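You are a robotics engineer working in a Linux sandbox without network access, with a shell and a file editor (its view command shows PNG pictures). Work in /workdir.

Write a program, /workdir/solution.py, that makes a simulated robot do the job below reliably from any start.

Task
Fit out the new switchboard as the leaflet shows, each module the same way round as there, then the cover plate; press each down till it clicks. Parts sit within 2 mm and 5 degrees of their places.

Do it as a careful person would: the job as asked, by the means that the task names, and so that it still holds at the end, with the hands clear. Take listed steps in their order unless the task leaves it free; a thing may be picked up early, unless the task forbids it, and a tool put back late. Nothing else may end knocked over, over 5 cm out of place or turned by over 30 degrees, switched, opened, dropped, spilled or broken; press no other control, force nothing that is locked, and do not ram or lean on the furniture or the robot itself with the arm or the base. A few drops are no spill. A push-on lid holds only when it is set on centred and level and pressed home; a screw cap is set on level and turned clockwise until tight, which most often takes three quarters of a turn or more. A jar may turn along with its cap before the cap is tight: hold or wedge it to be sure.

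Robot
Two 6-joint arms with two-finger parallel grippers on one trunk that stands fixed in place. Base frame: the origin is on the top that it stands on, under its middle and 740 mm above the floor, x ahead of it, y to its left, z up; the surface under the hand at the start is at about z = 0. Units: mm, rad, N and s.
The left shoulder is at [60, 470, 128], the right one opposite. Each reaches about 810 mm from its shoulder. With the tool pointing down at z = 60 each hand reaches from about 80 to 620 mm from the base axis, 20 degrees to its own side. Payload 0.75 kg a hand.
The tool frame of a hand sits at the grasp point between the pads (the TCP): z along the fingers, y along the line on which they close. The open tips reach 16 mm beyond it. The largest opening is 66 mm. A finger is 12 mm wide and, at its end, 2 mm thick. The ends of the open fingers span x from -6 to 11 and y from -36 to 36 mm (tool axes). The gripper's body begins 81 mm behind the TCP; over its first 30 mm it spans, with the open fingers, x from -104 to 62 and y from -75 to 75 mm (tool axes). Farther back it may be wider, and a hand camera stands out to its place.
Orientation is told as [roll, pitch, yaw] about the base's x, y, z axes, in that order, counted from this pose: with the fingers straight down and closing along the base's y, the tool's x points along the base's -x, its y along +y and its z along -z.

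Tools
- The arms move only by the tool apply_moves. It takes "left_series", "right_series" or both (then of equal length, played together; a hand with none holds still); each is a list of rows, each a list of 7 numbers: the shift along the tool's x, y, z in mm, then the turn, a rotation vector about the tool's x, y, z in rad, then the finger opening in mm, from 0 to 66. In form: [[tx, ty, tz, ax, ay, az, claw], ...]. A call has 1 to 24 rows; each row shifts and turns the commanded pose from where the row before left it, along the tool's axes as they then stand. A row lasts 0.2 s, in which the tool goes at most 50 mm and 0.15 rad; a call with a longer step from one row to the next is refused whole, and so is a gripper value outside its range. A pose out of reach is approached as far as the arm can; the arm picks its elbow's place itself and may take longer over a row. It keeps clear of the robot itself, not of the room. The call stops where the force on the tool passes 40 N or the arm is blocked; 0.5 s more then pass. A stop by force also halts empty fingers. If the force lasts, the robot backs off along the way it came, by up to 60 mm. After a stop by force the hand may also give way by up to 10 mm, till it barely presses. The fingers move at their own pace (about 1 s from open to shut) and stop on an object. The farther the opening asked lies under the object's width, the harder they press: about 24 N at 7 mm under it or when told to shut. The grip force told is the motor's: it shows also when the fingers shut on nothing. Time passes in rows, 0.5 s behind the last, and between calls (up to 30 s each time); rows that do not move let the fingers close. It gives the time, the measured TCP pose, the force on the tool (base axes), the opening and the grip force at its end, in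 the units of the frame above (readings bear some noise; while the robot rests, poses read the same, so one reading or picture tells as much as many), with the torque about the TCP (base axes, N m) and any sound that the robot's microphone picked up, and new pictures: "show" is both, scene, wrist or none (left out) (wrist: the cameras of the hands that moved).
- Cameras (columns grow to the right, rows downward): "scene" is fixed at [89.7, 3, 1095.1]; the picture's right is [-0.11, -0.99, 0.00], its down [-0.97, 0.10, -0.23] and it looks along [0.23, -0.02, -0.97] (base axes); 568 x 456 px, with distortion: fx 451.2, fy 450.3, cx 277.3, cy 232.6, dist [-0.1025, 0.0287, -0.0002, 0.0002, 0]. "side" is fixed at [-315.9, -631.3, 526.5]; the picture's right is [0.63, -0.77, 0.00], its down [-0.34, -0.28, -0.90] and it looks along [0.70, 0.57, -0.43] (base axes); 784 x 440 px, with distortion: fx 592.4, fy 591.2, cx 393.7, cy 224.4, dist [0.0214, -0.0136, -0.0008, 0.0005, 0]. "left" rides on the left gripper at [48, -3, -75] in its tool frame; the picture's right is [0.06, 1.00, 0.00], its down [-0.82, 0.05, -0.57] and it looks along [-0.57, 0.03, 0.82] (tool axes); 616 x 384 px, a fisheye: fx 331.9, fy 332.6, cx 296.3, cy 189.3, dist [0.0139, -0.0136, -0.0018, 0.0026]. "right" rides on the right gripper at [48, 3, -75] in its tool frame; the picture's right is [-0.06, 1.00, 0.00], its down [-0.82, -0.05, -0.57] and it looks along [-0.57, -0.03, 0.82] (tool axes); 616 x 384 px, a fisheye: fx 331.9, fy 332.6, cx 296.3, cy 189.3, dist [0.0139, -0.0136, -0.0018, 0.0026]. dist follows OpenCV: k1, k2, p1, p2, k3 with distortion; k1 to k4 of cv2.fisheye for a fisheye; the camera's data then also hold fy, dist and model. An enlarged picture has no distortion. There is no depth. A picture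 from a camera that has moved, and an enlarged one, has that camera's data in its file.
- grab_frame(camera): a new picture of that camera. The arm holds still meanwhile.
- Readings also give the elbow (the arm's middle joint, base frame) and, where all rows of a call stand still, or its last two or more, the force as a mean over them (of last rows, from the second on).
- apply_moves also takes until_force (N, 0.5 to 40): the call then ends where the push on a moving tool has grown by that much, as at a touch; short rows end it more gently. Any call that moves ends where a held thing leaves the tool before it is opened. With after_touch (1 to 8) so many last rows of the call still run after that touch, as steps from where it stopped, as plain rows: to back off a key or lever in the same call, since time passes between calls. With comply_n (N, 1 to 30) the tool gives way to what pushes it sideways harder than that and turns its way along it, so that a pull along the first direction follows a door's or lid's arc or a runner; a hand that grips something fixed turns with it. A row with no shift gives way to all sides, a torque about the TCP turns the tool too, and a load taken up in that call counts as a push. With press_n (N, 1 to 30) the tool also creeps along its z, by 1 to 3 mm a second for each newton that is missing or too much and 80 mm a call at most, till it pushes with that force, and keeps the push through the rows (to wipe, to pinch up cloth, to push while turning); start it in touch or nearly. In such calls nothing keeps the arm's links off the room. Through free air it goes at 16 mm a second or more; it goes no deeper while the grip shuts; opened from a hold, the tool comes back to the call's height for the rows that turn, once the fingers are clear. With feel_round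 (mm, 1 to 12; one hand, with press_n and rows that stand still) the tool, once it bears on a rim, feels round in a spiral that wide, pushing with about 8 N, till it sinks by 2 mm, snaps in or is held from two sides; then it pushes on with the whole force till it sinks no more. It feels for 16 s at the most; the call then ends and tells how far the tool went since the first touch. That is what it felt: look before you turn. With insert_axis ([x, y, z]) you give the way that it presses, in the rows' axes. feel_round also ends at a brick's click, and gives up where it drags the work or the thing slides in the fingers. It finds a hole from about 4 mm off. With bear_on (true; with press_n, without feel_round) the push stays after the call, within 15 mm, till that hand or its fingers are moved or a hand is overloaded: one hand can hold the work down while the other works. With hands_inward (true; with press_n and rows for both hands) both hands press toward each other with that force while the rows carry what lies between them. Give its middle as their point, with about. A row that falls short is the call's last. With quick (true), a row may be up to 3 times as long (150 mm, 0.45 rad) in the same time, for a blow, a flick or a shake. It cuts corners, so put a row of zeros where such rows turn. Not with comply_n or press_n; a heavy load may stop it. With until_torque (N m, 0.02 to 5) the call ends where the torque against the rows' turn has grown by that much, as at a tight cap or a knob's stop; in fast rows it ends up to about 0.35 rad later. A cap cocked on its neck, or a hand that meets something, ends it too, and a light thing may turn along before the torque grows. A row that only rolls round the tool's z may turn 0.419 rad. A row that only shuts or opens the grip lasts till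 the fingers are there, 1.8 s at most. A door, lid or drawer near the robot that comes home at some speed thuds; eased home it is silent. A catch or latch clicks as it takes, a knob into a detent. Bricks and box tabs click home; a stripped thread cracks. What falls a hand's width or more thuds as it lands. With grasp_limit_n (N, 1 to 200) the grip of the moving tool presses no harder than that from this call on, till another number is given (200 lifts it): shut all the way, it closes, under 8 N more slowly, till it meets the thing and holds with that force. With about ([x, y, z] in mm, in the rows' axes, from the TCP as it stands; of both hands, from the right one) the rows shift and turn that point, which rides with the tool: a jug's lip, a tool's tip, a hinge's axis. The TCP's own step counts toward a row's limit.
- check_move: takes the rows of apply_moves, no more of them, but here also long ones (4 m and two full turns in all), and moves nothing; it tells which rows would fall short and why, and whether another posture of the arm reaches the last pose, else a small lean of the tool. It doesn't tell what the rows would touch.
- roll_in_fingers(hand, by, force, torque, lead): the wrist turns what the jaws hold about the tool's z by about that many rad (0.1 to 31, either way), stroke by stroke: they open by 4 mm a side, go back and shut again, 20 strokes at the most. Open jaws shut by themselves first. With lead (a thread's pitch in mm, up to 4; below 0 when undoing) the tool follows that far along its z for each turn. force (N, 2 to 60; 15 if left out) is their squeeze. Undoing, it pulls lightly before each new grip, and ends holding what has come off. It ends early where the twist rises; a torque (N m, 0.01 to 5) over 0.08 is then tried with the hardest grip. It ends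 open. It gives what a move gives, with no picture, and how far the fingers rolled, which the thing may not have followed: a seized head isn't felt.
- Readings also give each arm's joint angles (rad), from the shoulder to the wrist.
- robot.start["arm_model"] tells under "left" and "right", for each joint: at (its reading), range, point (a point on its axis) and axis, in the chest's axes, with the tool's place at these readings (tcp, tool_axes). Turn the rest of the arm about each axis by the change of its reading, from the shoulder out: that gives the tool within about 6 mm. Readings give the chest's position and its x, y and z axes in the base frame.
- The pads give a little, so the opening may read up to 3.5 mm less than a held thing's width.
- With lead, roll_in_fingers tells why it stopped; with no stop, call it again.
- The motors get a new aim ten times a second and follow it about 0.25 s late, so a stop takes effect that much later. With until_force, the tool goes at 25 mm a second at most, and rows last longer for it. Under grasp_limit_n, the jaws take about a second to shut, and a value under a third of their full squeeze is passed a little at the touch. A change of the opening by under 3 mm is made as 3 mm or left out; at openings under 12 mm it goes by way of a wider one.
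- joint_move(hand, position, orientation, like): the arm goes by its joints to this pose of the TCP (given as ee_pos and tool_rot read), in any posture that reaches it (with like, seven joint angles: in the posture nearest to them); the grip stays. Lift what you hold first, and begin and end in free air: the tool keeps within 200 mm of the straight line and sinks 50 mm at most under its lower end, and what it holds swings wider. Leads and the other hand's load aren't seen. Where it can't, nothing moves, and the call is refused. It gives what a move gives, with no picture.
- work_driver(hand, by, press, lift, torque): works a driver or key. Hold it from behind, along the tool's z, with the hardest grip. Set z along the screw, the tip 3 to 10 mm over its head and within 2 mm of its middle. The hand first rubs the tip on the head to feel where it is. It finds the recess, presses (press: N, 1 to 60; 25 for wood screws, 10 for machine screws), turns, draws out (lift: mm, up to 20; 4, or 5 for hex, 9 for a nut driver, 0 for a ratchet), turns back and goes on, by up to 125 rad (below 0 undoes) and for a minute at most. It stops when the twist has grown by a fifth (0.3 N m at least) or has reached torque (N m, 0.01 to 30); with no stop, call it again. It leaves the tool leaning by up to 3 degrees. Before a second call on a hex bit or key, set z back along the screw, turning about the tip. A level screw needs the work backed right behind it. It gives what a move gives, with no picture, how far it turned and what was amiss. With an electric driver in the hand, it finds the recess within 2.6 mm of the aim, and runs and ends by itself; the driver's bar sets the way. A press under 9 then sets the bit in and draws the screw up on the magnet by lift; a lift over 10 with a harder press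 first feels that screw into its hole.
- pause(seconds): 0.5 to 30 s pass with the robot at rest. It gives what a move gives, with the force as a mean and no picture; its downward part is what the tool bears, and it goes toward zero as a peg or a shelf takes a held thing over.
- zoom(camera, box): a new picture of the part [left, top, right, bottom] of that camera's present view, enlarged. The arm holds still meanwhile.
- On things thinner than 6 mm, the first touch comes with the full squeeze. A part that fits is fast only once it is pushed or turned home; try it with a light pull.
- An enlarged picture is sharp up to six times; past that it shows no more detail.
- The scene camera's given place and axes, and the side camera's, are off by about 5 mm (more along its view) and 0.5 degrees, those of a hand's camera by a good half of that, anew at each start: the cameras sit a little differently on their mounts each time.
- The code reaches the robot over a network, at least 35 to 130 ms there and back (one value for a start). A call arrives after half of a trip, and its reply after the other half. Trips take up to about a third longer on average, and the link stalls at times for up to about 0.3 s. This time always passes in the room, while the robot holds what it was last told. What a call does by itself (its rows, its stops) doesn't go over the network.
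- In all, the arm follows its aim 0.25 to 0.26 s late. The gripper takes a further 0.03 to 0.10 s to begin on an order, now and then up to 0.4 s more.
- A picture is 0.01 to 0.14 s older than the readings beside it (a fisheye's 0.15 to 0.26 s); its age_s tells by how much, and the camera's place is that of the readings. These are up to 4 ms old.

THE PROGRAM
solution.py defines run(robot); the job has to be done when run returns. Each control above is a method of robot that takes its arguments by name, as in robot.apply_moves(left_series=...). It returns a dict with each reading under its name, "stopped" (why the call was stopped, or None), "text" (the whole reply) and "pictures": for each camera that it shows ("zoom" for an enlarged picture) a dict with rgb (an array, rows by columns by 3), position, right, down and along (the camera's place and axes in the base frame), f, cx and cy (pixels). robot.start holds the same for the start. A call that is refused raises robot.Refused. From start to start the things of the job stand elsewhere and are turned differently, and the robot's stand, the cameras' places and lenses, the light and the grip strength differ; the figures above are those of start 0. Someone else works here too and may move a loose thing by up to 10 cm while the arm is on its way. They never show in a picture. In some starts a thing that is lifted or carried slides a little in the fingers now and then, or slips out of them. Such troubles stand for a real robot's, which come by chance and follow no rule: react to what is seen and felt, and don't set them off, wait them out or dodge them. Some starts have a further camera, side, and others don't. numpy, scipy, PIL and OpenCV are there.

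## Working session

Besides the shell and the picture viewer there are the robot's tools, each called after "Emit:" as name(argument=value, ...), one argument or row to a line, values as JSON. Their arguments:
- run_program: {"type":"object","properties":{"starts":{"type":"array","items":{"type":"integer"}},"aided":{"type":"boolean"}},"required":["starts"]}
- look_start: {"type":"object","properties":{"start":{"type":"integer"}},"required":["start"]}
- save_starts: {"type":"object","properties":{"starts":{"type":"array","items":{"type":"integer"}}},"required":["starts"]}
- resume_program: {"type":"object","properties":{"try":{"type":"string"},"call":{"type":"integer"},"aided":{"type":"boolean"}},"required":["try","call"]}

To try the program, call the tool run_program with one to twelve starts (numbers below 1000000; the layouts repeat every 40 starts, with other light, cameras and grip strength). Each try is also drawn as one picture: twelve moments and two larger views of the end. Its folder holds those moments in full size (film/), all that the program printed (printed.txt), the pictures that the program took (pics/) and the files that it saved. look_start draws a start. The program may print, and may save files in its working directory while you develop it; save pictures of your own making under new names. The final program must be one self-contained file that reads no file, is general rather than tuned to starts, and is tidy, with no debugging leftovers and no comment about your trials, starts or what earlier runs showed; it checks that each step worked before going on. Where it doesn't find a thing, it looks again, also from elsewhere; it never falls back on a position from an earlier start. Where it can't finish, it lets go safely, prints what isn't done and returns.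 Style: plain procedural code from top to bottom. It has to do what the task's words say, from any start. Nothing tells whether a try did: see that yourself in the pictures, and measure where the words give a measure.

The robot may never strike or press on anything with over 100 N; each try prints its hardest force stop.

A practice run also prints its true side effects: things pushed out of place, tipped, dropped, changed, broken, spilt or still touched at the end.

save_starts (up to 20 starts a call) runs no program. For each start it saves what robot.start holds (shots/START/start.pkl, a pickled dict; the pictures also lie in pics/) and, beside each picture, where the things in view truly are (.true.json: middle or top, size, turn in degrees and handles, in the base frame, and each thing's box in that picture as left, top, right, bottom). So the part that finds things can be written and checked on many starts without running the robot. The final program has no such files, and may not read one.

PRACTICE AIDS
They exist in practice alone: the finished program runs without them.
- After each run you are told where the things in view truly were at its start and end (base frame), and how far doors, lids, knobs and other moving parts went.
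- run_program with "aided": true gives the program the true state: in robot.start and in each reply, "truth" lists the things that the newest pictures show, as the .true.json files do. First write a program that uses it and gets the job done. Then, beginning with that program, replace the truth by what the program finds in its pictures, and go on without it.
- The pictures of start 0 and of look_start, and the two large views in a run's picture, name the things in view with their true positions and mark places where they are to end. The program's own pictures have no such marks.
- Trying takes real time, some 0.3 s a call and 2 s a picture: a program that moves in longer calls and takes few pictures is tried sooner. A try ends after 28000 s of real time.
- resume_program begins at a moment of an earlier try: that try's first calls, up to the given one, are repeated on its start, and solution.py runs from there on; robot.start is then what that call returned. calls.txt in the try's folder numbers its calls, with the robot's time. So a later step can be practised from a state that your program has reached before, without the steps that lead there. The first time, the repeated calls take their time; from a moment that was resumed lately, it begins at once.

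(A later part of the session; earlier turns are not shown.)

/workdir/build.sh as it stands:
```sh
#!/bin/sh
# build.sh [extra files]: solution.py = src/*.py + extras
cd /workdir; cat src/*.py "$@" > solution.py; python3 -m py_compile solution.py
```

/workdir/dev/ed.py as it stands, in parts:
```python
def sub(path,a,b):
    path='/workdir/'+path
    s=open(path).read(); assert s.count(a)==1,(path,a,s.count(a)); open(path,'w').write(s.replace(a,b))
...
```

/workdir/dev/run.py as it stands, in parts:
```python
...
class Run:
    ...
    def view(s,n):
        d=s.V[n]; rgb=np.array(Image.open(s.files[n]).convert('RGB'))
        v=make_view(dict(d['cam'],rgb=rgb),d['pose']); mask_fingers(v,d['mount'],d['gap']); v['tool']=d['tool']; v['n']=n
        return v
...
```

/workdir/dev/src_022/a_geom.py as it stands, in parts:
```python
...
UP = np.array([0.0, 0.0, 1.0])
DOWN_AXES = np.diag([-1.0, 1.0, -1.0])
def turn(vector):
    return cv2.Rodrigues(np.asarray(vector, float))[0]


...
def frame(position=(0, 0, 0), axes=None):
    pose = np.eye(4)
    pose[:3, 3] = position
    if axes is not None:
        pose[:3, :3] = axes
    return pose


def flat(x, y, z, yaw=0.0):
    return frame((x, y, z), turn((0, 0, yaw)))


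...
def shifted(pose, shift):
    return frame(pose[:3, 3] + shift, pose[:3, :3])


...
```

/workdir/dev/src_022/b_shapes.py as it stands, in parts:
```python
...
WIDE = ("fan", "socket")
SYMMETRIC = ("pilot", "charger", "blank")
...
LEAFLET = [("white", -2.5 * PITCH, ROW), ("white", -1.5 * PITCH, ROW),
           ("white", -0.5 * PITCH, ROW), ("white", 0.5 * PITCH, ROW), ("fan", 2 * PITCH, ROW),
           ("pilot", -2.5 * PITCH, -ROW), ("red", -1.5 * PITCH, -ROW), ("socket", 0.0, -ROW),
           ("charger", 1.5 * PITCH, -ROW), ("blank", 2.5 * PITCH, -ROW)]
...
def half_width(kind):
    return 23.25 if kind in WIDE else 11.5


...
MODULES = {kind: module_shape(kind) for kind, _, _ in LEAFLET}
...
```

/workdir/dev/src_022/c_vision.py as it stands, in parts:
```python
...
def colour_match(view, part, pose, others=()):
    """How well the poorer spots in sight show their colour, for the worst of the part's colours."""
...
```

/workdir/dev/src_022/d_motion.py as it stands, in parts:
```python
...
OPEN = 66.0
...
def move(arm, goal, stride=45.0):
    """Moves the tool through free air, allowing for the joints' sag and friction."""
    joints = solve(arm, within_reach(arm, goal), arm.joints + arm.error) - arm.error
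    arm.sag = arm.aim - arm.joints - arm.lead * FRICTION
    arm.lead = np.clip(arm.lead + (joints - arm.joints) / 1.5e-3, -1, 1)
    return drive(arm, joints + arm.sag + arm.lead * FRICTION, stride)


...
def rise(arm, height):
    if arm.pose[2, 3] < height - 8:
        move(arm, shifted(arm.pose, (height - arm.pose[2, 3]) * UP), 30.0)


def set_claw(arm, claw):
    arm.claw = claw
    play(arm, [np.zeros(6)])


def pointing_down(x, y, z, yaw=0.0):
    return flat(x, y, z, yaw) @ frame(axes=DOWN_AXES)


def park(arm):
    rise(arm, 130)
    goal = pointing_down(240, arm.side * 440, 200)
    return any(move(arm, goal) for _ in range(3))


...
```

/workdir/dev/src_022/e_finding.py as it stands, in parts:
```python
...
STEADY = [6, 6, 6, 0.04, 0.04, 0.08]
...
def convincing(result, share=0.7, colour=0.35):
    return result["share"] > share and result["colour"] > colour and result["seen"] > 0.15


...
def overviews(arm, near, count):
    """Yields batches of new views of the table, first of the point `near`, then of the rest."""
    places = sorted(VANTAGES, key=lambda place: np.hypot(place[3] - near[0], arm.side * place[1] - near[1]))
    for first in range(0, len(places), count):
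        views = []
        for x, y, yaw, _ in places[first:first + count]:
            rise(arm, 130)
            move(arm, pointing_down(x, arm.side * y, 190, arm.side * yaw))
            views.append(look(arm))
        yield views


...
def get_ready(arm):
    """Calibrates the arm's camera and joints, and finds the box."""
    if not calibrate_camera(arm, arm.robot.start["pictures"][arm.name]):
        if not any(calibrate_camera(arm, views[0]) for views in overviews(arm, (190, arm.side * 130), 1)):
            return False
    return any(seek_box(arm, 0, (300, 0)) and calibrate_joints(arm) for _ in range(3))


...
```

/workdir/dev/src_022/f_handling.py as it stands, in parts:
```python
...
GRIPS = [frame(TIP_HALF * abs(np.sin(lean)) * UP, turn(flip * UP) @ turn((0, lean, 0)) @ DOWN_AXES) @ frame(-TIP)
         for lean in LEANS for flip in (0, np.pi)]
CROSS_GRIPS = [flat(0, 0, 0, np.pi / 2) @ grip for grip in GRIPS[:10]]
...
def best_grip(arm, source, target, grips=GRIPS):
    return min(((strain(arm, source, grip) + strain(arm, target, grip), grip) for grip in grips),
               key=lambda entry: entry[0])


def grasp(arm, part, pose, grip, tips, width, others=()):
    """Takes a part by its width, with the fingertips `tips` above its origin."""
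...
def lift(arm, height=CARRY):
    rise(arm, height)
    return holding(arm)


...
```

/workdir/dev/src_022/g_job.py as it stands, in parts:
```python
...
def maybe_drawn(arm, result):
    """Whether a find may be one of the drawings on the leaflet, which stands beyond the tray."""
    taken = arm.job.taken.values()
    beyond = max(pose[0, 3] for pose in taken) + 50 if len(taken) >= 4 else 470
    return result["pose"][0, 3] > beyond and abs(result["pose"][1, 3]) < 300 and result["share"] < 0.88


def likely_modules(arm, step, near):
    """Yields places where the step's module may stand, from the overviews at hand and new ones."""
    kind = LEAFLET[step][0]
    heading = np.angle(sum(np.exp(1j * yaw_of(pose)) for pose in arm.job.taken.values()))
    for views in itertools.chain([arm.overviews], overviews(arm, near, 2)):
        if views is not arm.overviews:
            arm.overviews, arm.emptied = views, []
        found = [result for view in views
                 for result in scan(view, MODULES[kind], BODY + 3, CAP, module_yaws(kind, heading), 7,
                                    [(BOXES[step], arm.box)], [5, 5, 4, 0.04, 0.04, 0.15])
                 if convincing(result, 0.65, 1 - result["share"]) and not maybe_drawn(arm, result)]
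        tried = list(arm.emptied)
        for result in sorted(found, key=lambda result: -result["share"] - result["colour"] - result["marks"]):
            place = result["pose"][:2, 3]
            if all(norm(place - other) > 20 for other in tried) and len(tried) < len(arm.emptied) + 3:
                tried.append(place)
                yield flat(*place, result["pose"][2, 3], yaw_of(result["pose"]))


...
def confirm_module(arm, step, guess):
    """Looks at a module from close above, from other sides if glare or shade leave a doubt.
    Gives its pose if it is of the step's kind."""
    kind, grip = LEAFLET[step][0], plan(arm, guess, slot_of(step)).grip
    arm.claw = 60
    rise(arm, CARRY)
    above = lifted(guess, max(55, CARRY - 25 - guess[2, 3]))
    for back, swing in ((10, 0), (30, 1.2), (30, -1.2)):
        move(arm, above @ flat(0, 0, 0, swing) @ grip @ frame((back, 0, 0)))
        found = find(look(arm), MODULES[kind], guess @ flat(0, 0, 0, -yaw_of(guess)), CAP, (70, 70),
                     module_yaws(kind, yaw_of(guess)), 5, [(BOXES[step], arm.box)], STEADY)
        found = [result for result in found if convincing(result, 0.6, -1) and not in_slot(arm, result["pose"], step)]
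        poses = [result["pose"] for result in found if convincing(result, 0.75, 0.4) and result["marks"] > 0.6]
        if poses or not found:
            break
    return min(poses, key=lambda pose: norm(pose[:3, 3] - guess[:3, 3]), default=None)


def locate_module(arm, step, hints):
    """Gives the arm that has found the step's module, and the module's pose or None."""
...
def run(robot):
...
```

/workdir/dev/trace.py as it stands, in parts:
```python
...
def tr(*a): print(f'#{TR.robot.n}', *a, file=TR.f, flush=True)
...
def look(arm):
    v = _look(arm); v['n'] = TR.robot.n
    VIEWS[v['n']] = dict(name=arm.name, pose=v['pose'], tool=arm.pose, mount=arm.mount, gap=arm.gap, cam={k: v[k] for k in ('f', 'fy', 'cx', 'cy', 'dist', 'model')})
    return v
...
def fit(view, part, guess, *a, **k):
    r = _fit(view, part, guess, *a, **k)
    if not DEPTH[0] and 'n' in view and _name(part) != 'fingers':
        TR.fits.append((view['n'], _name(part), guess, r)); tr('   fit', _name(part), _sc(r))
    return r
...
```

View /workdir/v/a.png

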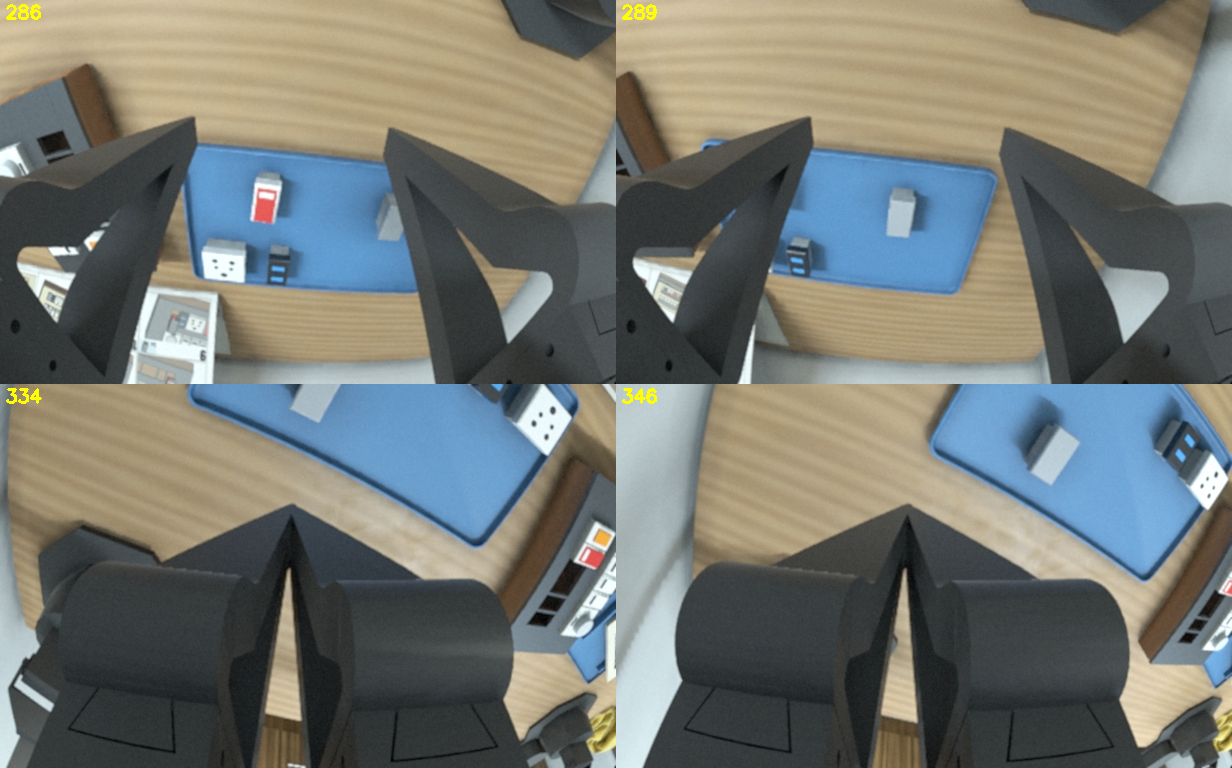

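```bash
cd /workdir && python3 - <<'EOF'
exec(open('dev/ed.py').read())
sub('src/e_finding.py','''            rise(arm, 130)
            move(arm, pointing_down(x, arm.side * y, 190''','''            rise(arm, 130)
            arm.claw = arm.claw if arm.load else OPEN
            move(arm, pointing_down(x, arm.side * y, 190''')
sub('src/g_job.py','''if convincing(result, 0.65, 1 - result["share"]) and not maybe_drawn(arm, result)]''',
'''if convincing(result, 0.65, 1.15 - result["share"] - 0.3 * result["marks"])
                 and not maybe_drawn(arm, result)]''')
sub('src/g_job.py','''        poses = [result["pose"] for result in found if convincing(result, 0.75, 0.4) and result["marks"] > 0.6]
''','''        poses = [result["pose"] for result in found if convincing(result, 0.75, 0.4) and result["marks"] > 0.6
                 or convincing(result, 0.9, 0.1) and result["marks"] > 0.9]
''')
EOF
./build.sh dev/hooks.py dev/trace.py
cat > dev/t_conf.py <<'EOF'
# every kind against close views: how near do wrong kinds come to being accepted?
exec(open('/workdir/dev/run.py').read())
from multiprocessing import Pool
import re
def job(d):
    R=Run(d); out=[]
    t=open(d+'/trace.txt').read()
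    conf={int(m) for m in re.findall(r'^#(\d+) confirm_module \w+ \[',t,re.M)}
    for n,name,g,r in R.F:
        if n in conf and name in MODULES and 'colour' in r and r['share']>0.85 and r['marks']>0.6 and r['colour']>0.4:
            v=R.view(n)
            for k in MODULES:
                if k=='blank': continue
                for flip in (0,np.pi):
                    if k==name and (flip==0 or k in SYMMETRIC): continue
                    if (k in WIDE)!=(name in WIDE): continue
                    q=fit(v,MODULES[k],r['pose']@flat(0,0,0,flip),STEADY,(4,2,2.5,2)); c=colour_match(v,MODULES[k],q['pose'])
                    out.append((d.split('/')[-1],n,name,k,int(flip>0),round(q['share'],2),round(q['marks'],2),round(c,2)))
    return out
cv2.setNumThreads(1)
with Pool(2) as p: L=sum(p.map(job,sorted(glob.glob('/workdir/runs/02*_*'))),[])
print(len(L))
for x in sorted(L,key=lambda x:-(x[5]+x[6]+min(x[7],.4)*2))[:25]: print(*x)
EOF
time python3 -W ignore dev/t_conf.py
```

```text
2441
022_start49 190 fan fan 1 0.85 0.07 0.5
022_start47 171 fan fan 1 0.77 0.14 0.5
020_start24 179 fan fan 1 0.71 0.12 0.5
021_start53 184 fan fan 1 0.73 0.09 0.5
020_start18 380 blank white 1 0.78 0.0 0.43
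021_start34 162 fan fan 1 0.75 0.02 0.41
021_start36 477 blank white 0 0.76 0.0 0.48
021_start36 477 blank white 1 0.76 0.0 0.55
022_start51 187 fan fan 1 0.78 0.08 0.34
020_start37 364 blank white 0 0.73 0.0 0.68
022_start46 350 blank white 1 0.71 0.0 0.39
021_start45 317 red pilot 0 0.93 0.51 0.0
021_start45 317 red pilot 1 0.93 0.51 0.0
020_start18 380 blank white 0 0.78 0.0 0.32
020_start15 409 red pilot 0 0.9 0.43 0.0
020_start15 409 red pilot 1 0.9 0.43 0.0
022_start46 350 blank white 0 0.71 0.0 0.3
021_start52 375 blank white 1 0.8 0.02 0.24
021_start32 265 red pilot 0 0.89 0.39 0.0
021_start32 265 red pilot 1 0.89 0.39 0.0
021_start38 212 pilot white 1 0.85 0.43 0.0
022_start46 161 fan fan 1 0.65 0.02 0.3
022_start44 198 pilot white 1 0.85 0.4 0.0
022_start75 223 pilot white 1 0.88 0.37 0.0
020_start10 37 white pilot 0 0.91 0.33 0.0
real	0m12.739s
user	0m22.775s
sys	0m0.311s
```

```bash
cd /workdir && for d in runs/019_* runs/02*_*; do grep -v "   fit\|   find\|hold_over\|observe\|plan\|line_up\|feed_in\|press_on\|seat_\|insert_" $d/trace.txt | awk -v d=$d '/set_on_ledge/{l=1;next} /STEP/{l=0} (/confirm_module [a-z]* None/ || /grasp [a-z]* [a-z]* False/){print d, (l?"LEDGE":"tray"), $0}' | cut -c1-120; done | awk '{print $1,$2,$3,$4,$5,$6}' | sed 's/runs.//' | column -c 200 | head -70
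```

```text
bash: column: command not found
```

```bash
cd /workdir && for d in runs/02*_*; do grep -v "   fit\|   find\|hold_over\|observe\|plan\|line_up\|feed_in\|press_on\|seat_\|insert_" $d/trace.txt | awk -v d=$d '/set_on_ledge/{l=1;next} /STEP/{l=0} (/confirm_module [a-z]* None/ || /grasp [a-z]* [a-z]* False/){s=s " " (l?"L":"t") $1 ":" substr($2,1,5) "-" $4} END{if(s) print d, s}' ; done | sed 's/runs.//' | cut -c1-230
```

```text
020_start10  t#33:grasp-white t#76:confi-None t#123:confi-None t#170:confi-None
020_start14  t#243:grasp-red
020_start15  t#229:grasp-pilot t#240:grasp-pilot L#278:grasp-pilot L#289:grasp-pilot L#330:grasp-pilot L#341:grasp-pilot t#538:grasp-blank
020_start18  t#165:confi-None
020_start24  t#320:grasp-charger t#324:confi-None t#327:confi-None
020_start25  t#146:confi-None t#164:confi-None
020_start28  t#148:grasp-white t#155:confi-None t#161:confi-None t#262:confi-None
020_start39  t#178:grasp-white t#413:grasp-blank
020_start4  t#33:grasp-white t#79:confi-None t#120:confi-None t#156:confi-None
020_start8  t#245:grasp-red t#249:confi-None t#252:confi-None
021_start27  t#267:grasp-red
021_start31  t#268:grasp-red t#278:confi-None t#287:confi-None
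021_start32  t#192:grasp-fan
021_start33  t#33:grasp-white t#70:confi-None t#107:confi-None t#151:confi-None t#497:confi-None
021_start36  t#250:confi-None
021_start38  t#208:grasp-pilot
022_start40  t#112:grasp-white t#157:confi-None
022_start42  t#223:grasp-pilot
022_start43  t#33:grasp-white t#117:confi-None t#164:confi-None t#209:confi-None
022_start50  t#33:grasp-white t#47:grasp-white t#146:confi-None t#182:confi-None
022_start75  t#265:grasp-red t#275:confi-None t#282:confi-None
```

```bash
cd /workdir && cat > dev/e_drop.py <<'EOF'

# ---- dev: drop modules in odd ways and look at them
def topple(arm, step, lean, height, cross, yaw=0.0, shift=(0, 0)):
    kind = LEAFLET[step][0]
    arm, pose = locate_module(arm, step, [])
    grip = best_grip(arm, pose, pose, CROSS_GRIPS[:2] if cross else GRIPS[:2])[1]
    if not (grasp(arm, MODULES[kind], pose, grip, -5, 2 * half_width(kind) if cross else 44) and lift(arm)):
        return None
    arm.emptied.append(pose[:2, 3])
    x, y = pose[:2, 3] + shift
    out = np.arctan2(y - 470, x - 60)
    move(arm, pointing_down(x, y, 130, out + yaw))
    move(arm, flat(x, y, height, out + yaw) @ frame(axes=turn((0, lean, 0)) @ DOWN_AXES))
    set_claw(arm, 66)
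    arm.load = None
    move(arm, shifted(arm.pose, 60 * UP))
    move(arm, pointing_down(x, y, 130, out))
    return x, y

def do_job(left, right):
    rng = np.random.default_rng(int(abs(left.pose[0, 3] * 1000)))
    park(right)
    get_ready(left)
    for step in (4, 7, 0, 6, 8):
        cross = LEAFLET[step][0] in WIDE and rng.random() < 0.5
        at = topple(left, step, rng.uniform(0.6, 0.9), rng.uniform(70, 110), cross, rng.uniform(-0.7, 0.7))
        if at:
            move(left, pointing_down(at[0] - 15, at[1], 125, 0)); tr('CLOSE', step, cross, look(left)['n'])
    for y in (130, 235, 345):
        move(left, pointing_down(200, y, 190, 0)); tr('OVER', look(left)['n'])
EOF
./build.sh dev/hooks.py dev/trace.py dev/e_drop.py
```

```text
(no output)
```

Emit:
run_program(
  starts=[0,1,2,3,12,5],
  aided=true,
)

```text
start 0: the program crashed; ended at 19 s after 16 calls; force stops 0; side effects: none; picture: runs/023_start0/film.png
truly, at the start (base frame, mm): switchboard box middle [333.0, -13.0, 24.0], turned -88.0 degrees; white switch module middle [407.0, 405.0, 20.0], turned -87.0 degrees; white switch module middle [329.0, 239.0, 20.0], turned -87.0 degrees; white switch module middle [412.0, 299.0, 20.0], turned -87.0 degrees; white switch module middle [321.0, 400.0, 20.0], turned -87.0 degrees; fan regulator module middle [332.0, 180.0, 24.0], turned -87.0 degrees; pilot lamp module middle [409.0, 352.0, 19.0], turned -87.0 degrees; red switch module middle [326.0, 294.0, 20.0], turned -87.0 degrees; socket module middle [418.0, 184.0, 18.0], turned -87.0 degrees; charger module middle [415.0, 244.0, 18.0], turned -87.0 degrees; blank module middle [323.0, 347.0, 18.0], turned -87.0 degrees; cover plate middle [293.0, -314.0, 17.0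], turned -12.0 degrees; cover tray middle [369.0, -347.0, 9.0], turned -112.0 degrees; module tray middle [369.0, 288.0, 6.0], turned -87.0 degrees; folded yellow baby t-shirt middle [270.0, -755.0, 30.0], turned -89.0 degrees; folded yellow baby t-shirt middle [278.0, -752.0, 10.0], turned -91.0 degrees
truly, at the end (base frame, mm): switchboard box middle [333.0, -13.0, 24.0], turned -88.0 degrees; white switch module middle [407.0, 405.0, 20.0], turned -87.0 degrees; white switch module middle [329.0, 239.0, 20.0], turned -87.0 degrees; white switch module middle [412.0, 299.0, 20.0], turned -87.0 degrees; white switch module middle [321.0, 400.0, 20.0], turned -87.0 degrees; fan regulator module middle [332.0, 180.0, 24.0], turned -87.0 degrees; pilot lamp module middle [409.0, 352.0, 19.0], turned -87.0 degrees; red switch module middle [326.0, 294.0, 20.0], turned -87.0 degrees; socket module middle [418.0, 184.0, 18.0], turned -87.0 degrees; charger module middle [415.0, 244.0, 18.0], turned -87.0 degrees; blank module middle [323.0, 347.0, 18.0], turned -87.0 degrees; cover plate middle [293.0, -314.0, 17.0], turned -12.0 degrees; cover tray middle [369.0, -347.0, 9.0], turned -112.0 degrees; module tray middle [369.0, 288.0, 6.0], turned -87.0 degrees; folded yellow baby t-shirt middle [270.0, -755.0, 30.0], turned -89.0 degrees; folded yellow baby t-shirt middle [278.0, -752.0, 10.0], turned -91.0 degrees
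Traceback (most recent call last):
  File "solution.py", line 1429, in run
    try: _run(TR.robot)
         ~~~~^^^^^^^^^^
  File "solution.py", line 1351, in run
    missing = do_job(left, right)
  File "solution.py", line 1456, in do_job
    at = topple(left, step, rng.uniform(0.6, 0.9), rng.uniform(70, 110), cross, rng.uniform(-0.7, 0.7))
  File "solution.py", line 1435, in topple
    arm, pose = locate_module(arm, step, [])
                ~~~~~~~~~~~~~^^^^^^^^^^^^^^^
  File "solution.py", line 1104, in locate_module
    pose = confirm_module(arm, step, guess)
  File "solution.py", line 1413, in outer
    r = inner(*a, **k); tr(name, say(r, *a)); return r
  File "solution.py", line 1083, in confirm_module
    kind, grip = LEAFLET[step][0], plan(arm, guess, slot_of(step)).grip
                                   ~~~~^^^^^^^^^^^^^^^^^^^^^^^^^^^
  File "solution.py", line 1413, in outer
    r = inner(*a, **k); tr(name, say(r, *a)); return r
  File "solution.py", line 1071, in plan
    box = box_for(taker, arm)
  File "solution.py", line 1021, in box_for
    box = taker.origin @ inverse(arm.origin) @ arm.box
          ~~~~~~~~~~~~~^~~~~~~~~~~~~~~~~~~~~
ValueError: matmul: Input operand 0 does not have enough dimensions (has 0, gufunc core with signature (n?,k),(k,m?)->(n?,m?) requires 1)

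start 1: the program crashed; ended at 18 s after 16 calls; force stops 0; side effects: none; picture: runs/023_start1/film.png
truly, at the start (base frame, mm): switchboard box middle [296.0, -33.0, 24.0], turned -168.0 degrees; white switch module middle [421.0, 380.0, 20.0], turned -93.0 degrees; white switch module middle [327.0, 224.0, 20.0], turned -93.0 degrees; white switch module middle [416.0, 274.0, 20.0], turned -93.0 degrees; white switch module middle [335.0, 385.0, 20.0], turned -93.0 degrees; fan regulator module middle [324.0, 164.0, 24.0], turned -93.0 degrees; pilot lamp module middle [418.0, 327.0, 19.0], turned -93.0 degrees; red switch module middle [330.0, 279.0, 20.0], turned -93.0 degrees; socket module middle [410.0, 160.0, 18.0], turned -93.0 degrees; charger module middle [413.0, 219.0, 18.0], turned -93.0 degrees; blank module middle [332.0, 332.0, 18.0], turned -93.0 degrees; cover plate middle [427.0, -418.0, 21.0], turned 160.0 degrees; cover tray middle [338.0, -374.0, 9.0], turned -66.0 degrees; module tray middle [372.0, 268.0, 6.0], turned -93.0 degrees; folded yellow baby t-shirt middle [270.0, -755.0, 30.0], turned -89.0 degrees; folded yellow baby t-shirt middle [278.0, -752.0, 10.0], turned -91.0 degrees
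truly, at the end (base frame, mm): switchboard box middle [296.0, -33.0, 24.0], turned -168.0 degrees; white switch module middle [421.0, 380.0, 20.0], turned -93.0 degrees; white switch module middle [327.0, 224.0, 20.0], turned -93.0 degrees; white switch module middle [416.0, 274.0, 20.0], turned -93.0 degrees; white switch module middle [335.0, 385.0, 20.0], turned -93.0 degrees; fan regulator module middle [324.0, 164.0, 24.0], turned -93.0 degrees; pilot lamp module middle [418.0, 327.0, 19.0], turned -93.0 degrees; red switch module middle [330.0, 279.0, 20.0], turned -93.0 degrees; socket module middle [410.0, 160.0, 18.0], turned -93.0 degrees; charger module middle [413.0, 219.0, 18.0], turned -93.0 degrees; blank module middle [332.0, 332.0, 18.0], turned -93.0 degrees; cover plate middle [427.0, -418.0, 21.0], turned 160.0 degrees; cover tray middle [338.0, -374.0, 9.0], turned -66.0 degrees; module tray middle [372.0, 268.0, 6.0], turned -93.0 degrees; folded yellow baby t-shirt middle [270.0, -755.0, 30.0], turned -89.0 degrees; folded yellow baby t-shirt middle [278.0, -752.0, 10.0], turned -91.0 degrees
Traceback (most recent call last):
  File "solution.py", line 1429, in run
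    try: _run(TR.robot)
         ~~~~^^^^^^^^^^
  File "solution.py", line 1351, in run
    missing = do_job(left, right)
  File "solution.py", line 1456, in do_job
    at = topple(left, step, rng.uniform(0.6, 0.9), rng.uniform(70, 110), cross, rng.uniform(-0.7, 0.7))
  File "solution.py", line 1435, in topple
    arm, pose = locate_module(arm, step, [])
                ~~~~~~~~~~~~~^^^^^^^^^^^^^^^
  File "solution.py", line 1104, in locate_module
    pose = confirm_module(arm, step, guess)
  File "solution.py", line 1413, in outer
    r = inner(*a, **k); tr(name, say(r, *a)); return r
  File "solution.py", line 1083, in confirm_module
    kind, grip = LEAFLET[step][0], plan(arm, guess, slot_of(step)).grip
                                   ~~~~^^^^^^^^^^^^^^^^^^^^^^^^^^^
  File "solution.py", line 1413, in outer
    r = inner(*a, **k); tr(name, say(r, *a)); return r
  File "solution.py", line 1071, in plan
    box = box_for(taker, arm)
  File "solution.py", line 1021, in box_for
    box = taker.origin @ inverse(arm.origin) @ arm.box
          ~~~~~~~~~~~~~^~~~~~~~~~~~~~~~~~~~~
ValueError: matmul: Input operand 0 does not have enough dimensions (has 0, gufunc core with signature (n?,k),(k,m?)->(n?,m?) requires 1)

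start 2: the program crashed; ended at 18 s after 16 calls; force stops 0; side effects: none; picture: runs/023_start2/film.png
truly, at the start (base frame, mm): switchboard box middle [237.0, -29.0, 24.0], turned 43.0 degrees; white switch module middle [432.0, 405.0, 20.0], turned -95.0 degrees; white switch module middle [332.0, 252.0, 20.0], turned -95.0 degrees; white switch module middle [423.0, 300.0, 20.0], turned -95.0 degrees; white switch module middle [346.0, 413.0, 20.0], turned -95.0 degrees; fan regulator module middle [327.0, 192.0, 24.0], turned -95.0 degrees; pilot lamp module middle [427.0, 352.0, 19.0], turned -95.0 degrees; red switch module middle [337.0, 307.0, 20.0], turned -95.0 degrees; socket module middle [413.0, 185.0, 18.0], turned -95.0 degrees; charger module middle [418.0, 245.0, 18.0], turned -95.0 degrees; blank module middle [342.0, 360.0, 18.0], turned -95.0 degrees; cover plate middle [329.0, -404.0, 19.0], turned 30.0 degrees; cover tray middle [336.0, -351.0, 9.0], turned -74.0 degrees; module tray middle [379.0, 294.0, 6.0], turned -95.0 degrees; folded yellow baby t-shirt middle [270.0, -755.0, 30.0], turned -89.0 degrees; folded yellow baby t-shirt middle [278.0, -752.0, 10.0], turned -91.0 degrees
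truly, at the end (base frame, mm): switchboard box middle [237.0, -29.0, 24.0], turned 43.0 degrees; white switch module middle [432.0, 405.0, 20.0], turned -95.0 degrees; white switch module middle [332.0, 252.0, 20.0], turned -95.0 degrees; white switch module middle [423.0, 300.0, 20.0], turned -95.0 degrees; white switch module middle [346.0, 413.0, 20.0], turned -95.0 degrees; fan regulator module middle [327.0, 192.0, 24.0], turned -95.0 degrees; pilot lamp module middle [427.0, 352.0, 19.0], turned -95.0 degrees; red switch module middle [337.0, 307.0, 20.0], turned -95.0 degrees; socket module middle [413.0, 185.0, 18.0], turned -95.0 degrees; charger module middle [418.0, 245.0, 18.0], turned -95.0 degrees; blank module middle [342.0, 360.0, 18.0], turned -95.0 degrees; cover plate middle [329.0, -404.0, 19.0], turned 30.0 degrees; cover tray middle [336.0, -351.0, 9.0], turned -74.0 degrees; module tray middle [379.0, 294.0, 6.0], turned -95.0 degrees; folded yellow baby t-shirt middle [270.0, -755.0, 30.0], turned -89.0 degrees; folded yellow baby t-shirt middle [278.0, -752.0, 10.0], turned -91.0 degrees
Traceback (most recent call last):
  File "solution.py", line 1429, in run
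    try: _run(TR.robot)
         ~~~~^^^^^^^^^^
  File "solution.py", line 1351, in run
    missing = do_job(left, right)
  File "solution.py", line 1456, in do_job
    at = topple(left, step, rng.uniform(0.6, 0.9), rng.uniform(70, 110), cross, rng.uniform(-0.7, 0.7))
  File "solution.py", line 1435, in topple
    arm, pose = locate_module(arm, step, [])
                ~~~~~~~~~~~~~^^^^^^^^^^^^^^^
  File "solution.py", line 1104, in locate_module
    pose = confirm_module(arm, step, guess)
  File "solution.py", line 1413, in outer
    r = inner(*a, **k); tr(name, say(r, *a)); return r
  File "solution.py", line 1083, in confirm_module
    kind, grip = LEAFLET[step][0], plan(arm, guess, slot_of(step)).grip
                                   ~~~~^^^^^^^^^^^^^^^^^^^^^^^^^^^
  File "solution.py", line 1413, in outer
    r = inner(*a, **k); tr(name, say(r, *a)); return r
  File "solution.py", line 1071, in plan
    box = box_for(taker, arm)
  File "solution.py", line 1021, in box_for
    box = taker.origin @ inverse(arm.origin) @ arm.box
          ~~~~~~~~~~~~~^~~~~~~~~~~~~~~~~~~~~
ValueError: matmul: Input operand 0 does not have enough dimensions (has 0, gufunc core with signature (n?,k),(k,m?)->(n?,m?) requires 1)

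start 3: the program crashed; ended at 21 s after 16 calls; force stops 0; side effects: none; picture: runs/023_start3/film.png
truly, at the start (base frame, mm): switchboard box middle [335.0, -8.0, 24.0], turned -179.0 degrees; white switch module middle [433.0, 385.0, 20.0], turned -94.0 degrees; white switch module middle [336.0, 231.0, 20.0], turned -94.0 degrees; white switch module middle [426.0, 279.0, 20.0], turned -94.0 degrees; white switch module middle [348.0, 391.0, 20.0], turned -94.0 degrees; fan regulator module middle [331.0, 171.0, 24.0], turned -94.0 degrees; pilot lamp module middle [429.0, 332.0, 19.0], turned -94.0 degrees; red switch module middle [340.0, 285.0, 20.0], turned -94.0 degrees; socket module middle [417.0, 164.0, 18.0], turned -94.0 degrees; charger module middle [422.0, 224.0, 18.0], turned -94.0 degrees; blank module middle [344.0, 338.0, 18.0], turned -94.0 degrees; cover plate middle [205.0, -211.0, 16.0], turned -175.0 degrees; module tray middle [382.0, 273.0, 6.0], turned -94.0 degrees; switchboard leaflet middle [625.0, 7.0, 133.0], turned -90.0 degrees; cover tray middle [301.0, -331.0, 9.0], turned -88.0 degrees
truly, at the end (base frame, mm): switchboard box middle [335.0, -8.0, 24.0], turned -179.0 degrees; white switch module middle [433.0, 385.0, 20.0], turned -94.0 degrees; white switch module middle [336.0, 231.0, 20.0], turned -94.0 degrees; white switch module middle [426.0, 279.0, 20.0], turned -94.0 degrees; white switch module middle [348.0, 391.0, 20.0], turned -94.0 degrees; fan regulator module middle [331.0, 171.0, 24.0], turned -94.0 degrees; pilot lamp module middle [429.0, 332.0, 19.0], turned -94.0 degrees; red switch module middle [340.0, 285.0, 20.0], turned -94.0 degrees; socket module middle [417.0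, 164.0, 18.0], turned -94.0 degrees; charger module middle [422.0, 224.0, 18.0], turned -94.0 degrees; blank module middle [344.0, 338.0, 18.0], turned -94.0 degrees; cover plate middle [205.0, -211.0, 16.0], turned -175.0 degrees; cover tray middle [301.0, -331.0, 9.0], turned -88.0 degrees; module tray middle [382.0, 273.0, 6.0], turned -94.0 degrees; folded yellow baby t-shirt middle [270.0, -755.0, 30.0], turned -89.0 degrees; folded yellow baby t-shirt middle [278.0, -752.0, 10.0], turned -91.0 degrees
Traceback (most recent call last):
  File "solution.py", line 1429, in run
    try: _run(TR.robot)
         ~~~~^^^^^^^^^^
  File "solution.py", line 1351, in run
    missing = do_job(left, right)
  File "solution.py", line 1456, in do_job
    at = topple(left, step, rng.uniform(0.6, 0.9), rng.uniform(70, 110), cross, rng.uniform(-0.7, 0.7))
  File "solution.py", line 1435, in topple
    arm, pose = locate_module(arm, step, [])
                ~~~~~~~~~~~~~^^^^^^^^^^^^^^^
  File "solution.py", line 1104, in locate_module
    pose = confirm_module(arm, step, guess)
  File "solution.py", line 1413, in outer
    r = inner(*a, **k); tr(name, say(r, *a)); return r
  File "solution.py", line 1083, in confirm_module
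    kind, grip = LEAFLET[step][0], plan(arm, guess, slot_of(step)).grip
                                   ~~~~^^^^^^^^^^^^^^^^^^^^^^^^^^^
  File "solution.py", line 1413, in outer
    r = inner(*a, **k); tr(name, say(r, *a)); return r
  File "solution.py", line 1071, in plan
    box = box_for(taker, arm)
  File "solution.py", line 1021, in box_for
    box = taker.origin @ inverse(arm.origin) @ arm.box
          ~~~~~~~~~~~~~^~~~~~~~~~~~~~~~~~~~~
ValueError: matmul: Input operand 0 does not have enough dimensions (has 0, gufunc core with signature (n?,k),(k,m?)->(n?,m?) requires 1)

start 12: the program crashed; ended at 19 s after 16 calls; force stops 0; side effects: none; picture: runs/023_start12/film.png
truly, at the start (base frame, mm): switchboard box middle [195.0, 25.0, 24.0], turned 103.0 degrees; white switch module middle [313.0, 435.0, 20.0], turned -90.0 degrees; white switch module middle [227.0, 274.0, 20.0], turned -90.0 degrees; white switch module middle [313.0, 329.0, 20.0], turned -90.0 degrees; white switch module middle [227.0, 435.0, 20.0], turned -90.0 degrees; fan regulator module middle [227.0, 214.0, 24.0], turned -90.0 degrees; pilot lamp module middle [313.0, 382.0, 19.0], turned -90.0 degrees; red switch module middle [227.0, 329.0, 20.0], turned -90.0 degrees; socket module middle [313.0, 214.0, 18.0], turned -90.0 degrees; charger module middle [313.0, 274.0, 18.0], turned -90.0 degrees; blank module middle [227.0, 382.0, 18.0], turned -90.0 degrees; cover plate middle [260.0, -344.0, 21.0], turned -28.0 degrees; module tray middle [270.0, 320.0, 6.0], turned -90.0 degrees; cover tray middle [264.0, -278.0, 9.0], turned -78.0 degrees; folded yellow baby t-shirt middle [170.0, -705.0, 30.0], turned -89.0 degrees; folded yellow baby t-shirt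 middle [178.0, -702.0, 10.0], turned -91.0 degrees
truly, at the end (base frame, mm): switchboard box middle [195.0, 25.0, 24.0], turned 103.0 degrees; white switch module middle [313.0, 435.0, 20.0], turned -90.0 degrees; white switch module middle [227.0, 274.0, 20.0], turned -90.0 degrees; white switch module middle [313.0, 329.0, 20.0], turned -90.0 degrees; white switch module middle [227.0, 435.0, 20.0], turned -90.0 degrees; fan regulator module middle [227.0, 214.0, 24.0], turned -90.0 degrees; pilot lamp module middle [313.0, 382.0, 19.0], turned -90.0 degrees; red switch module middle [227.0, 329.0, 20.0], turned -90.0 degrees; socket module middle [313.0, 214.0, 18.0], turned -90.0 degrees; charger module middle [313.0, 274.0, 18.0], turned -90.0 degrees; blank module middle [227.0, 382.0, 18.0], turned -90.0 degrees; cover plate middle [260.0, -344.0, 21.0], turned -28.0 degrees; module tray middle [270.0, 320.0, 6.0], turned -90.0 degrees; cover tray middle [264.0, -278.0, 9.0], turned -78.0 degrees; folded yellow baby t-shirt middle [170.0, -705.0, 30.0], turned -89.0 degrees; folded yellow baby t-shirt middle [178.0, -702.0, 10.0], turned -91.0 degrees
Traceback (most recent call last):
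  File "solution.py", line 1429, in run
    try: _run(TR.robot)
         ~~~~^^^^^^^^^^
  File "solution.py", line 1351, in run
    missing = do_job(left, right)
  File "solution.py", line 1456, in do_job
    at = topple(left, step, rng.uniform(0.6, 0.9), rng.uniform(70, 110), cross, rng.uniform(-0.7, 0.7))
  File "solution.py", line 1435, in topple
    arm, pose = locate_module(arm, step, [])
                ~~~~~~~~~~~~~^^^^^^^^^^^^^^^
  File "solution.py", line 1104, in locate_module
    pose = confirm_module(arm, step, guess)
  File "solution.py", line 1413, in outer
    r = inner(*a, **k); tr(name, say(r, *a)); return r
  File "solution.py", line 1083, in confirm_module
    kind, grip = LEAFLET[step][0], plan(arm, guess, slot_of(step)).grip
                                   ~~~~^^^^^^^^^^^^^^^^^^^^^^^^^^^
  File "solution.py", line 1413, in outer
    r = inner(*a, **k); tr(name, say(r, *a)); return r
  File "solution.py", line 1071, in plan
    box = box_for(taker, arm)
  File "solution.py", line 1021, in box_for
    box = taker.origin @ inverse(arm.origin) @ arm.box
          ~~~~~~~~~~~~~^~~~~~~~~~~~~~~~~~~~~
ValueError: matmul: Input operand 0 does not have enough dimensions (has 0, gufunc core with signature (n?,k),(k,m?)->(n?,m?) requires 1)

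start 5: the program crashed; ended at 20 s after 16 calls; force stops 0; side effects: none; picture: runs/023_start5/film.png
truly, at the start (base frame, mm): switchboard box middle [349.0, -54.0, 24.0], turned 4.0 degrees; white switch module middle [430.0, 386.0, 20.0], turned -95.0 degrees; white switch module middle [331.0, 232.0, 20.0], turned -95.0 degrees; white switch module middle [421.0, 280.0, 20.0], turned -95.0 degrees; white switch module middle [344.0, 393.0, 20.0], turned -95.0 degrees; fan regulator module middle [326.0, 173.0, 24.0], turned -95.0 degrees; pilot lamp module middle [426.0, 333.0, 19.0], turned -95.0 degrees; red switch module middle [335.0, 287.0, 20.0], turned -95.0 degrees; socket module middle [412.0, 166.0, 18.0], turned -95.0 degrees; charger module middle [417.0, 225.0, 18.0], turned -95.0 degrees; blank module middle [340.0, 340.0, 18.0], turned -95.0 degrees; cover plate middle [291.0, -362.0, 19.0], turned 35.0 degrees; module tray middle [378.0, 275.0, 6.0], turned -95.0 degrees; switchboard leaflet middle [621.0, -20.0, 133.0], turned -88.0 degrees; cover tray middle [375.0, -370.0, 9.0], turned -102.0 degrees
truly, at the end (base frame, mm): switchboard box middle [349.0, -54.0, 24.0], turned 4.0 degrees; white switch module middle [430.0, 386.0, 20.0], turned -95.0 degrees; white switch module middle [331.0, 232.0, 20.0], turned -95.0 degrees; white switch module middle [421.0, 280.0, 20.0], turned -95.0 degrees; white switch module middle [344.0, 393.0, 20.0], turned -95.0 degrees; fan regulator module middle [326.0, 173.0, 24.0], turned -95.0 degrees; pilot lamp module middle [426.0, 333.0, 19.0], turned -95.0 degrees; red switch module middle [335.0, 287.0, 20.0], turned -95.0 degrees; socket module middle [412.0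, 166.0, 18.0], turned -95.0 degrees; charger module middle [417.0, 225.0, 18.0], turned -95.0 degrees; blank module middle [340.0, 340.0, 18.0], turned -95.0 degrees; cover plate middle [291.0, -362.0, 19.0], turned 35.0 degrees; cover tray middle [375.0, -370.0, 9.0], turned -102.0 degrees; module tray middle [378.0, 275.0, 6.0], turned -95.0 degrees; folded yellow baby t-shirt middle [270.0, -755.0, 30.0], turned -89.0 degrees; folded yellow baby t-shirt middle [278.0, -752.0, 10.0], turned -91.0 degrees
Traceback (most recent call last):
  File "solution.py", line 1429, in run
    try: _run(TR.robot)
         ~~~~^^^^^^^^^^
  File "solution.py", line 1351, in run
    missing = do_job(left, right)
  File "solution.py", line 1456, in do_job
    at = topple(left, step, rng.uniform(0.6, 0.9), rng.uniform(70, 110), cross, rng.uniform(-0.7, 0.7))
  File "solution.py", line 1435, in topple
    arm, pose = locate_module(arm, step, [])
                ~~~~~~~~~~~~~^^^^^^^^^^^^^^^
  File "solution.py", line 1104, in locate_module
    pose = confirm_module(arm, step, guess)
  File "solution.py", line 1413, in outer
    r = inner(*a, **k); tr(name, say(r, *a)); return r
  File "solution.py", line 1083, in confirm_module
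    kind, grip = LEAFLET[step][0], plan(arm, guess, slot_of(step)).grip
                                   ~~~~^^^^^^^^^^^^^^^^^^^^^^^^^^^
  File "solution.py", line 1413, in outer
    r = inner(*a, **k); tr(name, say(r, *a)); return r
  File "solution.py", line 1071, in plan
    box = box_for(taker, arm)
  File "solution.py", line 1021, in box_for
    box = taker.origin @ inverse(arm.origin) @ arm.box
          ~~~~~~~~~~~~~^~~~~~~~~~~~~~~~~~~~~
ValueError: matmul: Input operand 0 does not have enough dimensions (has 0, gufunc core with signature (n?,k),(k,m?)->(n?,m?) requires 1)
```

```bash
cd /workdir && sed -i 's/^    get_ready(left)$/    get_ready(left); right.origin, right.box = left.origin, left.box/' dev/e_drop.py && ./build.sh dev/hooks.py dev/trace.py dev/e_drop.py
```

```text
(no output)
```

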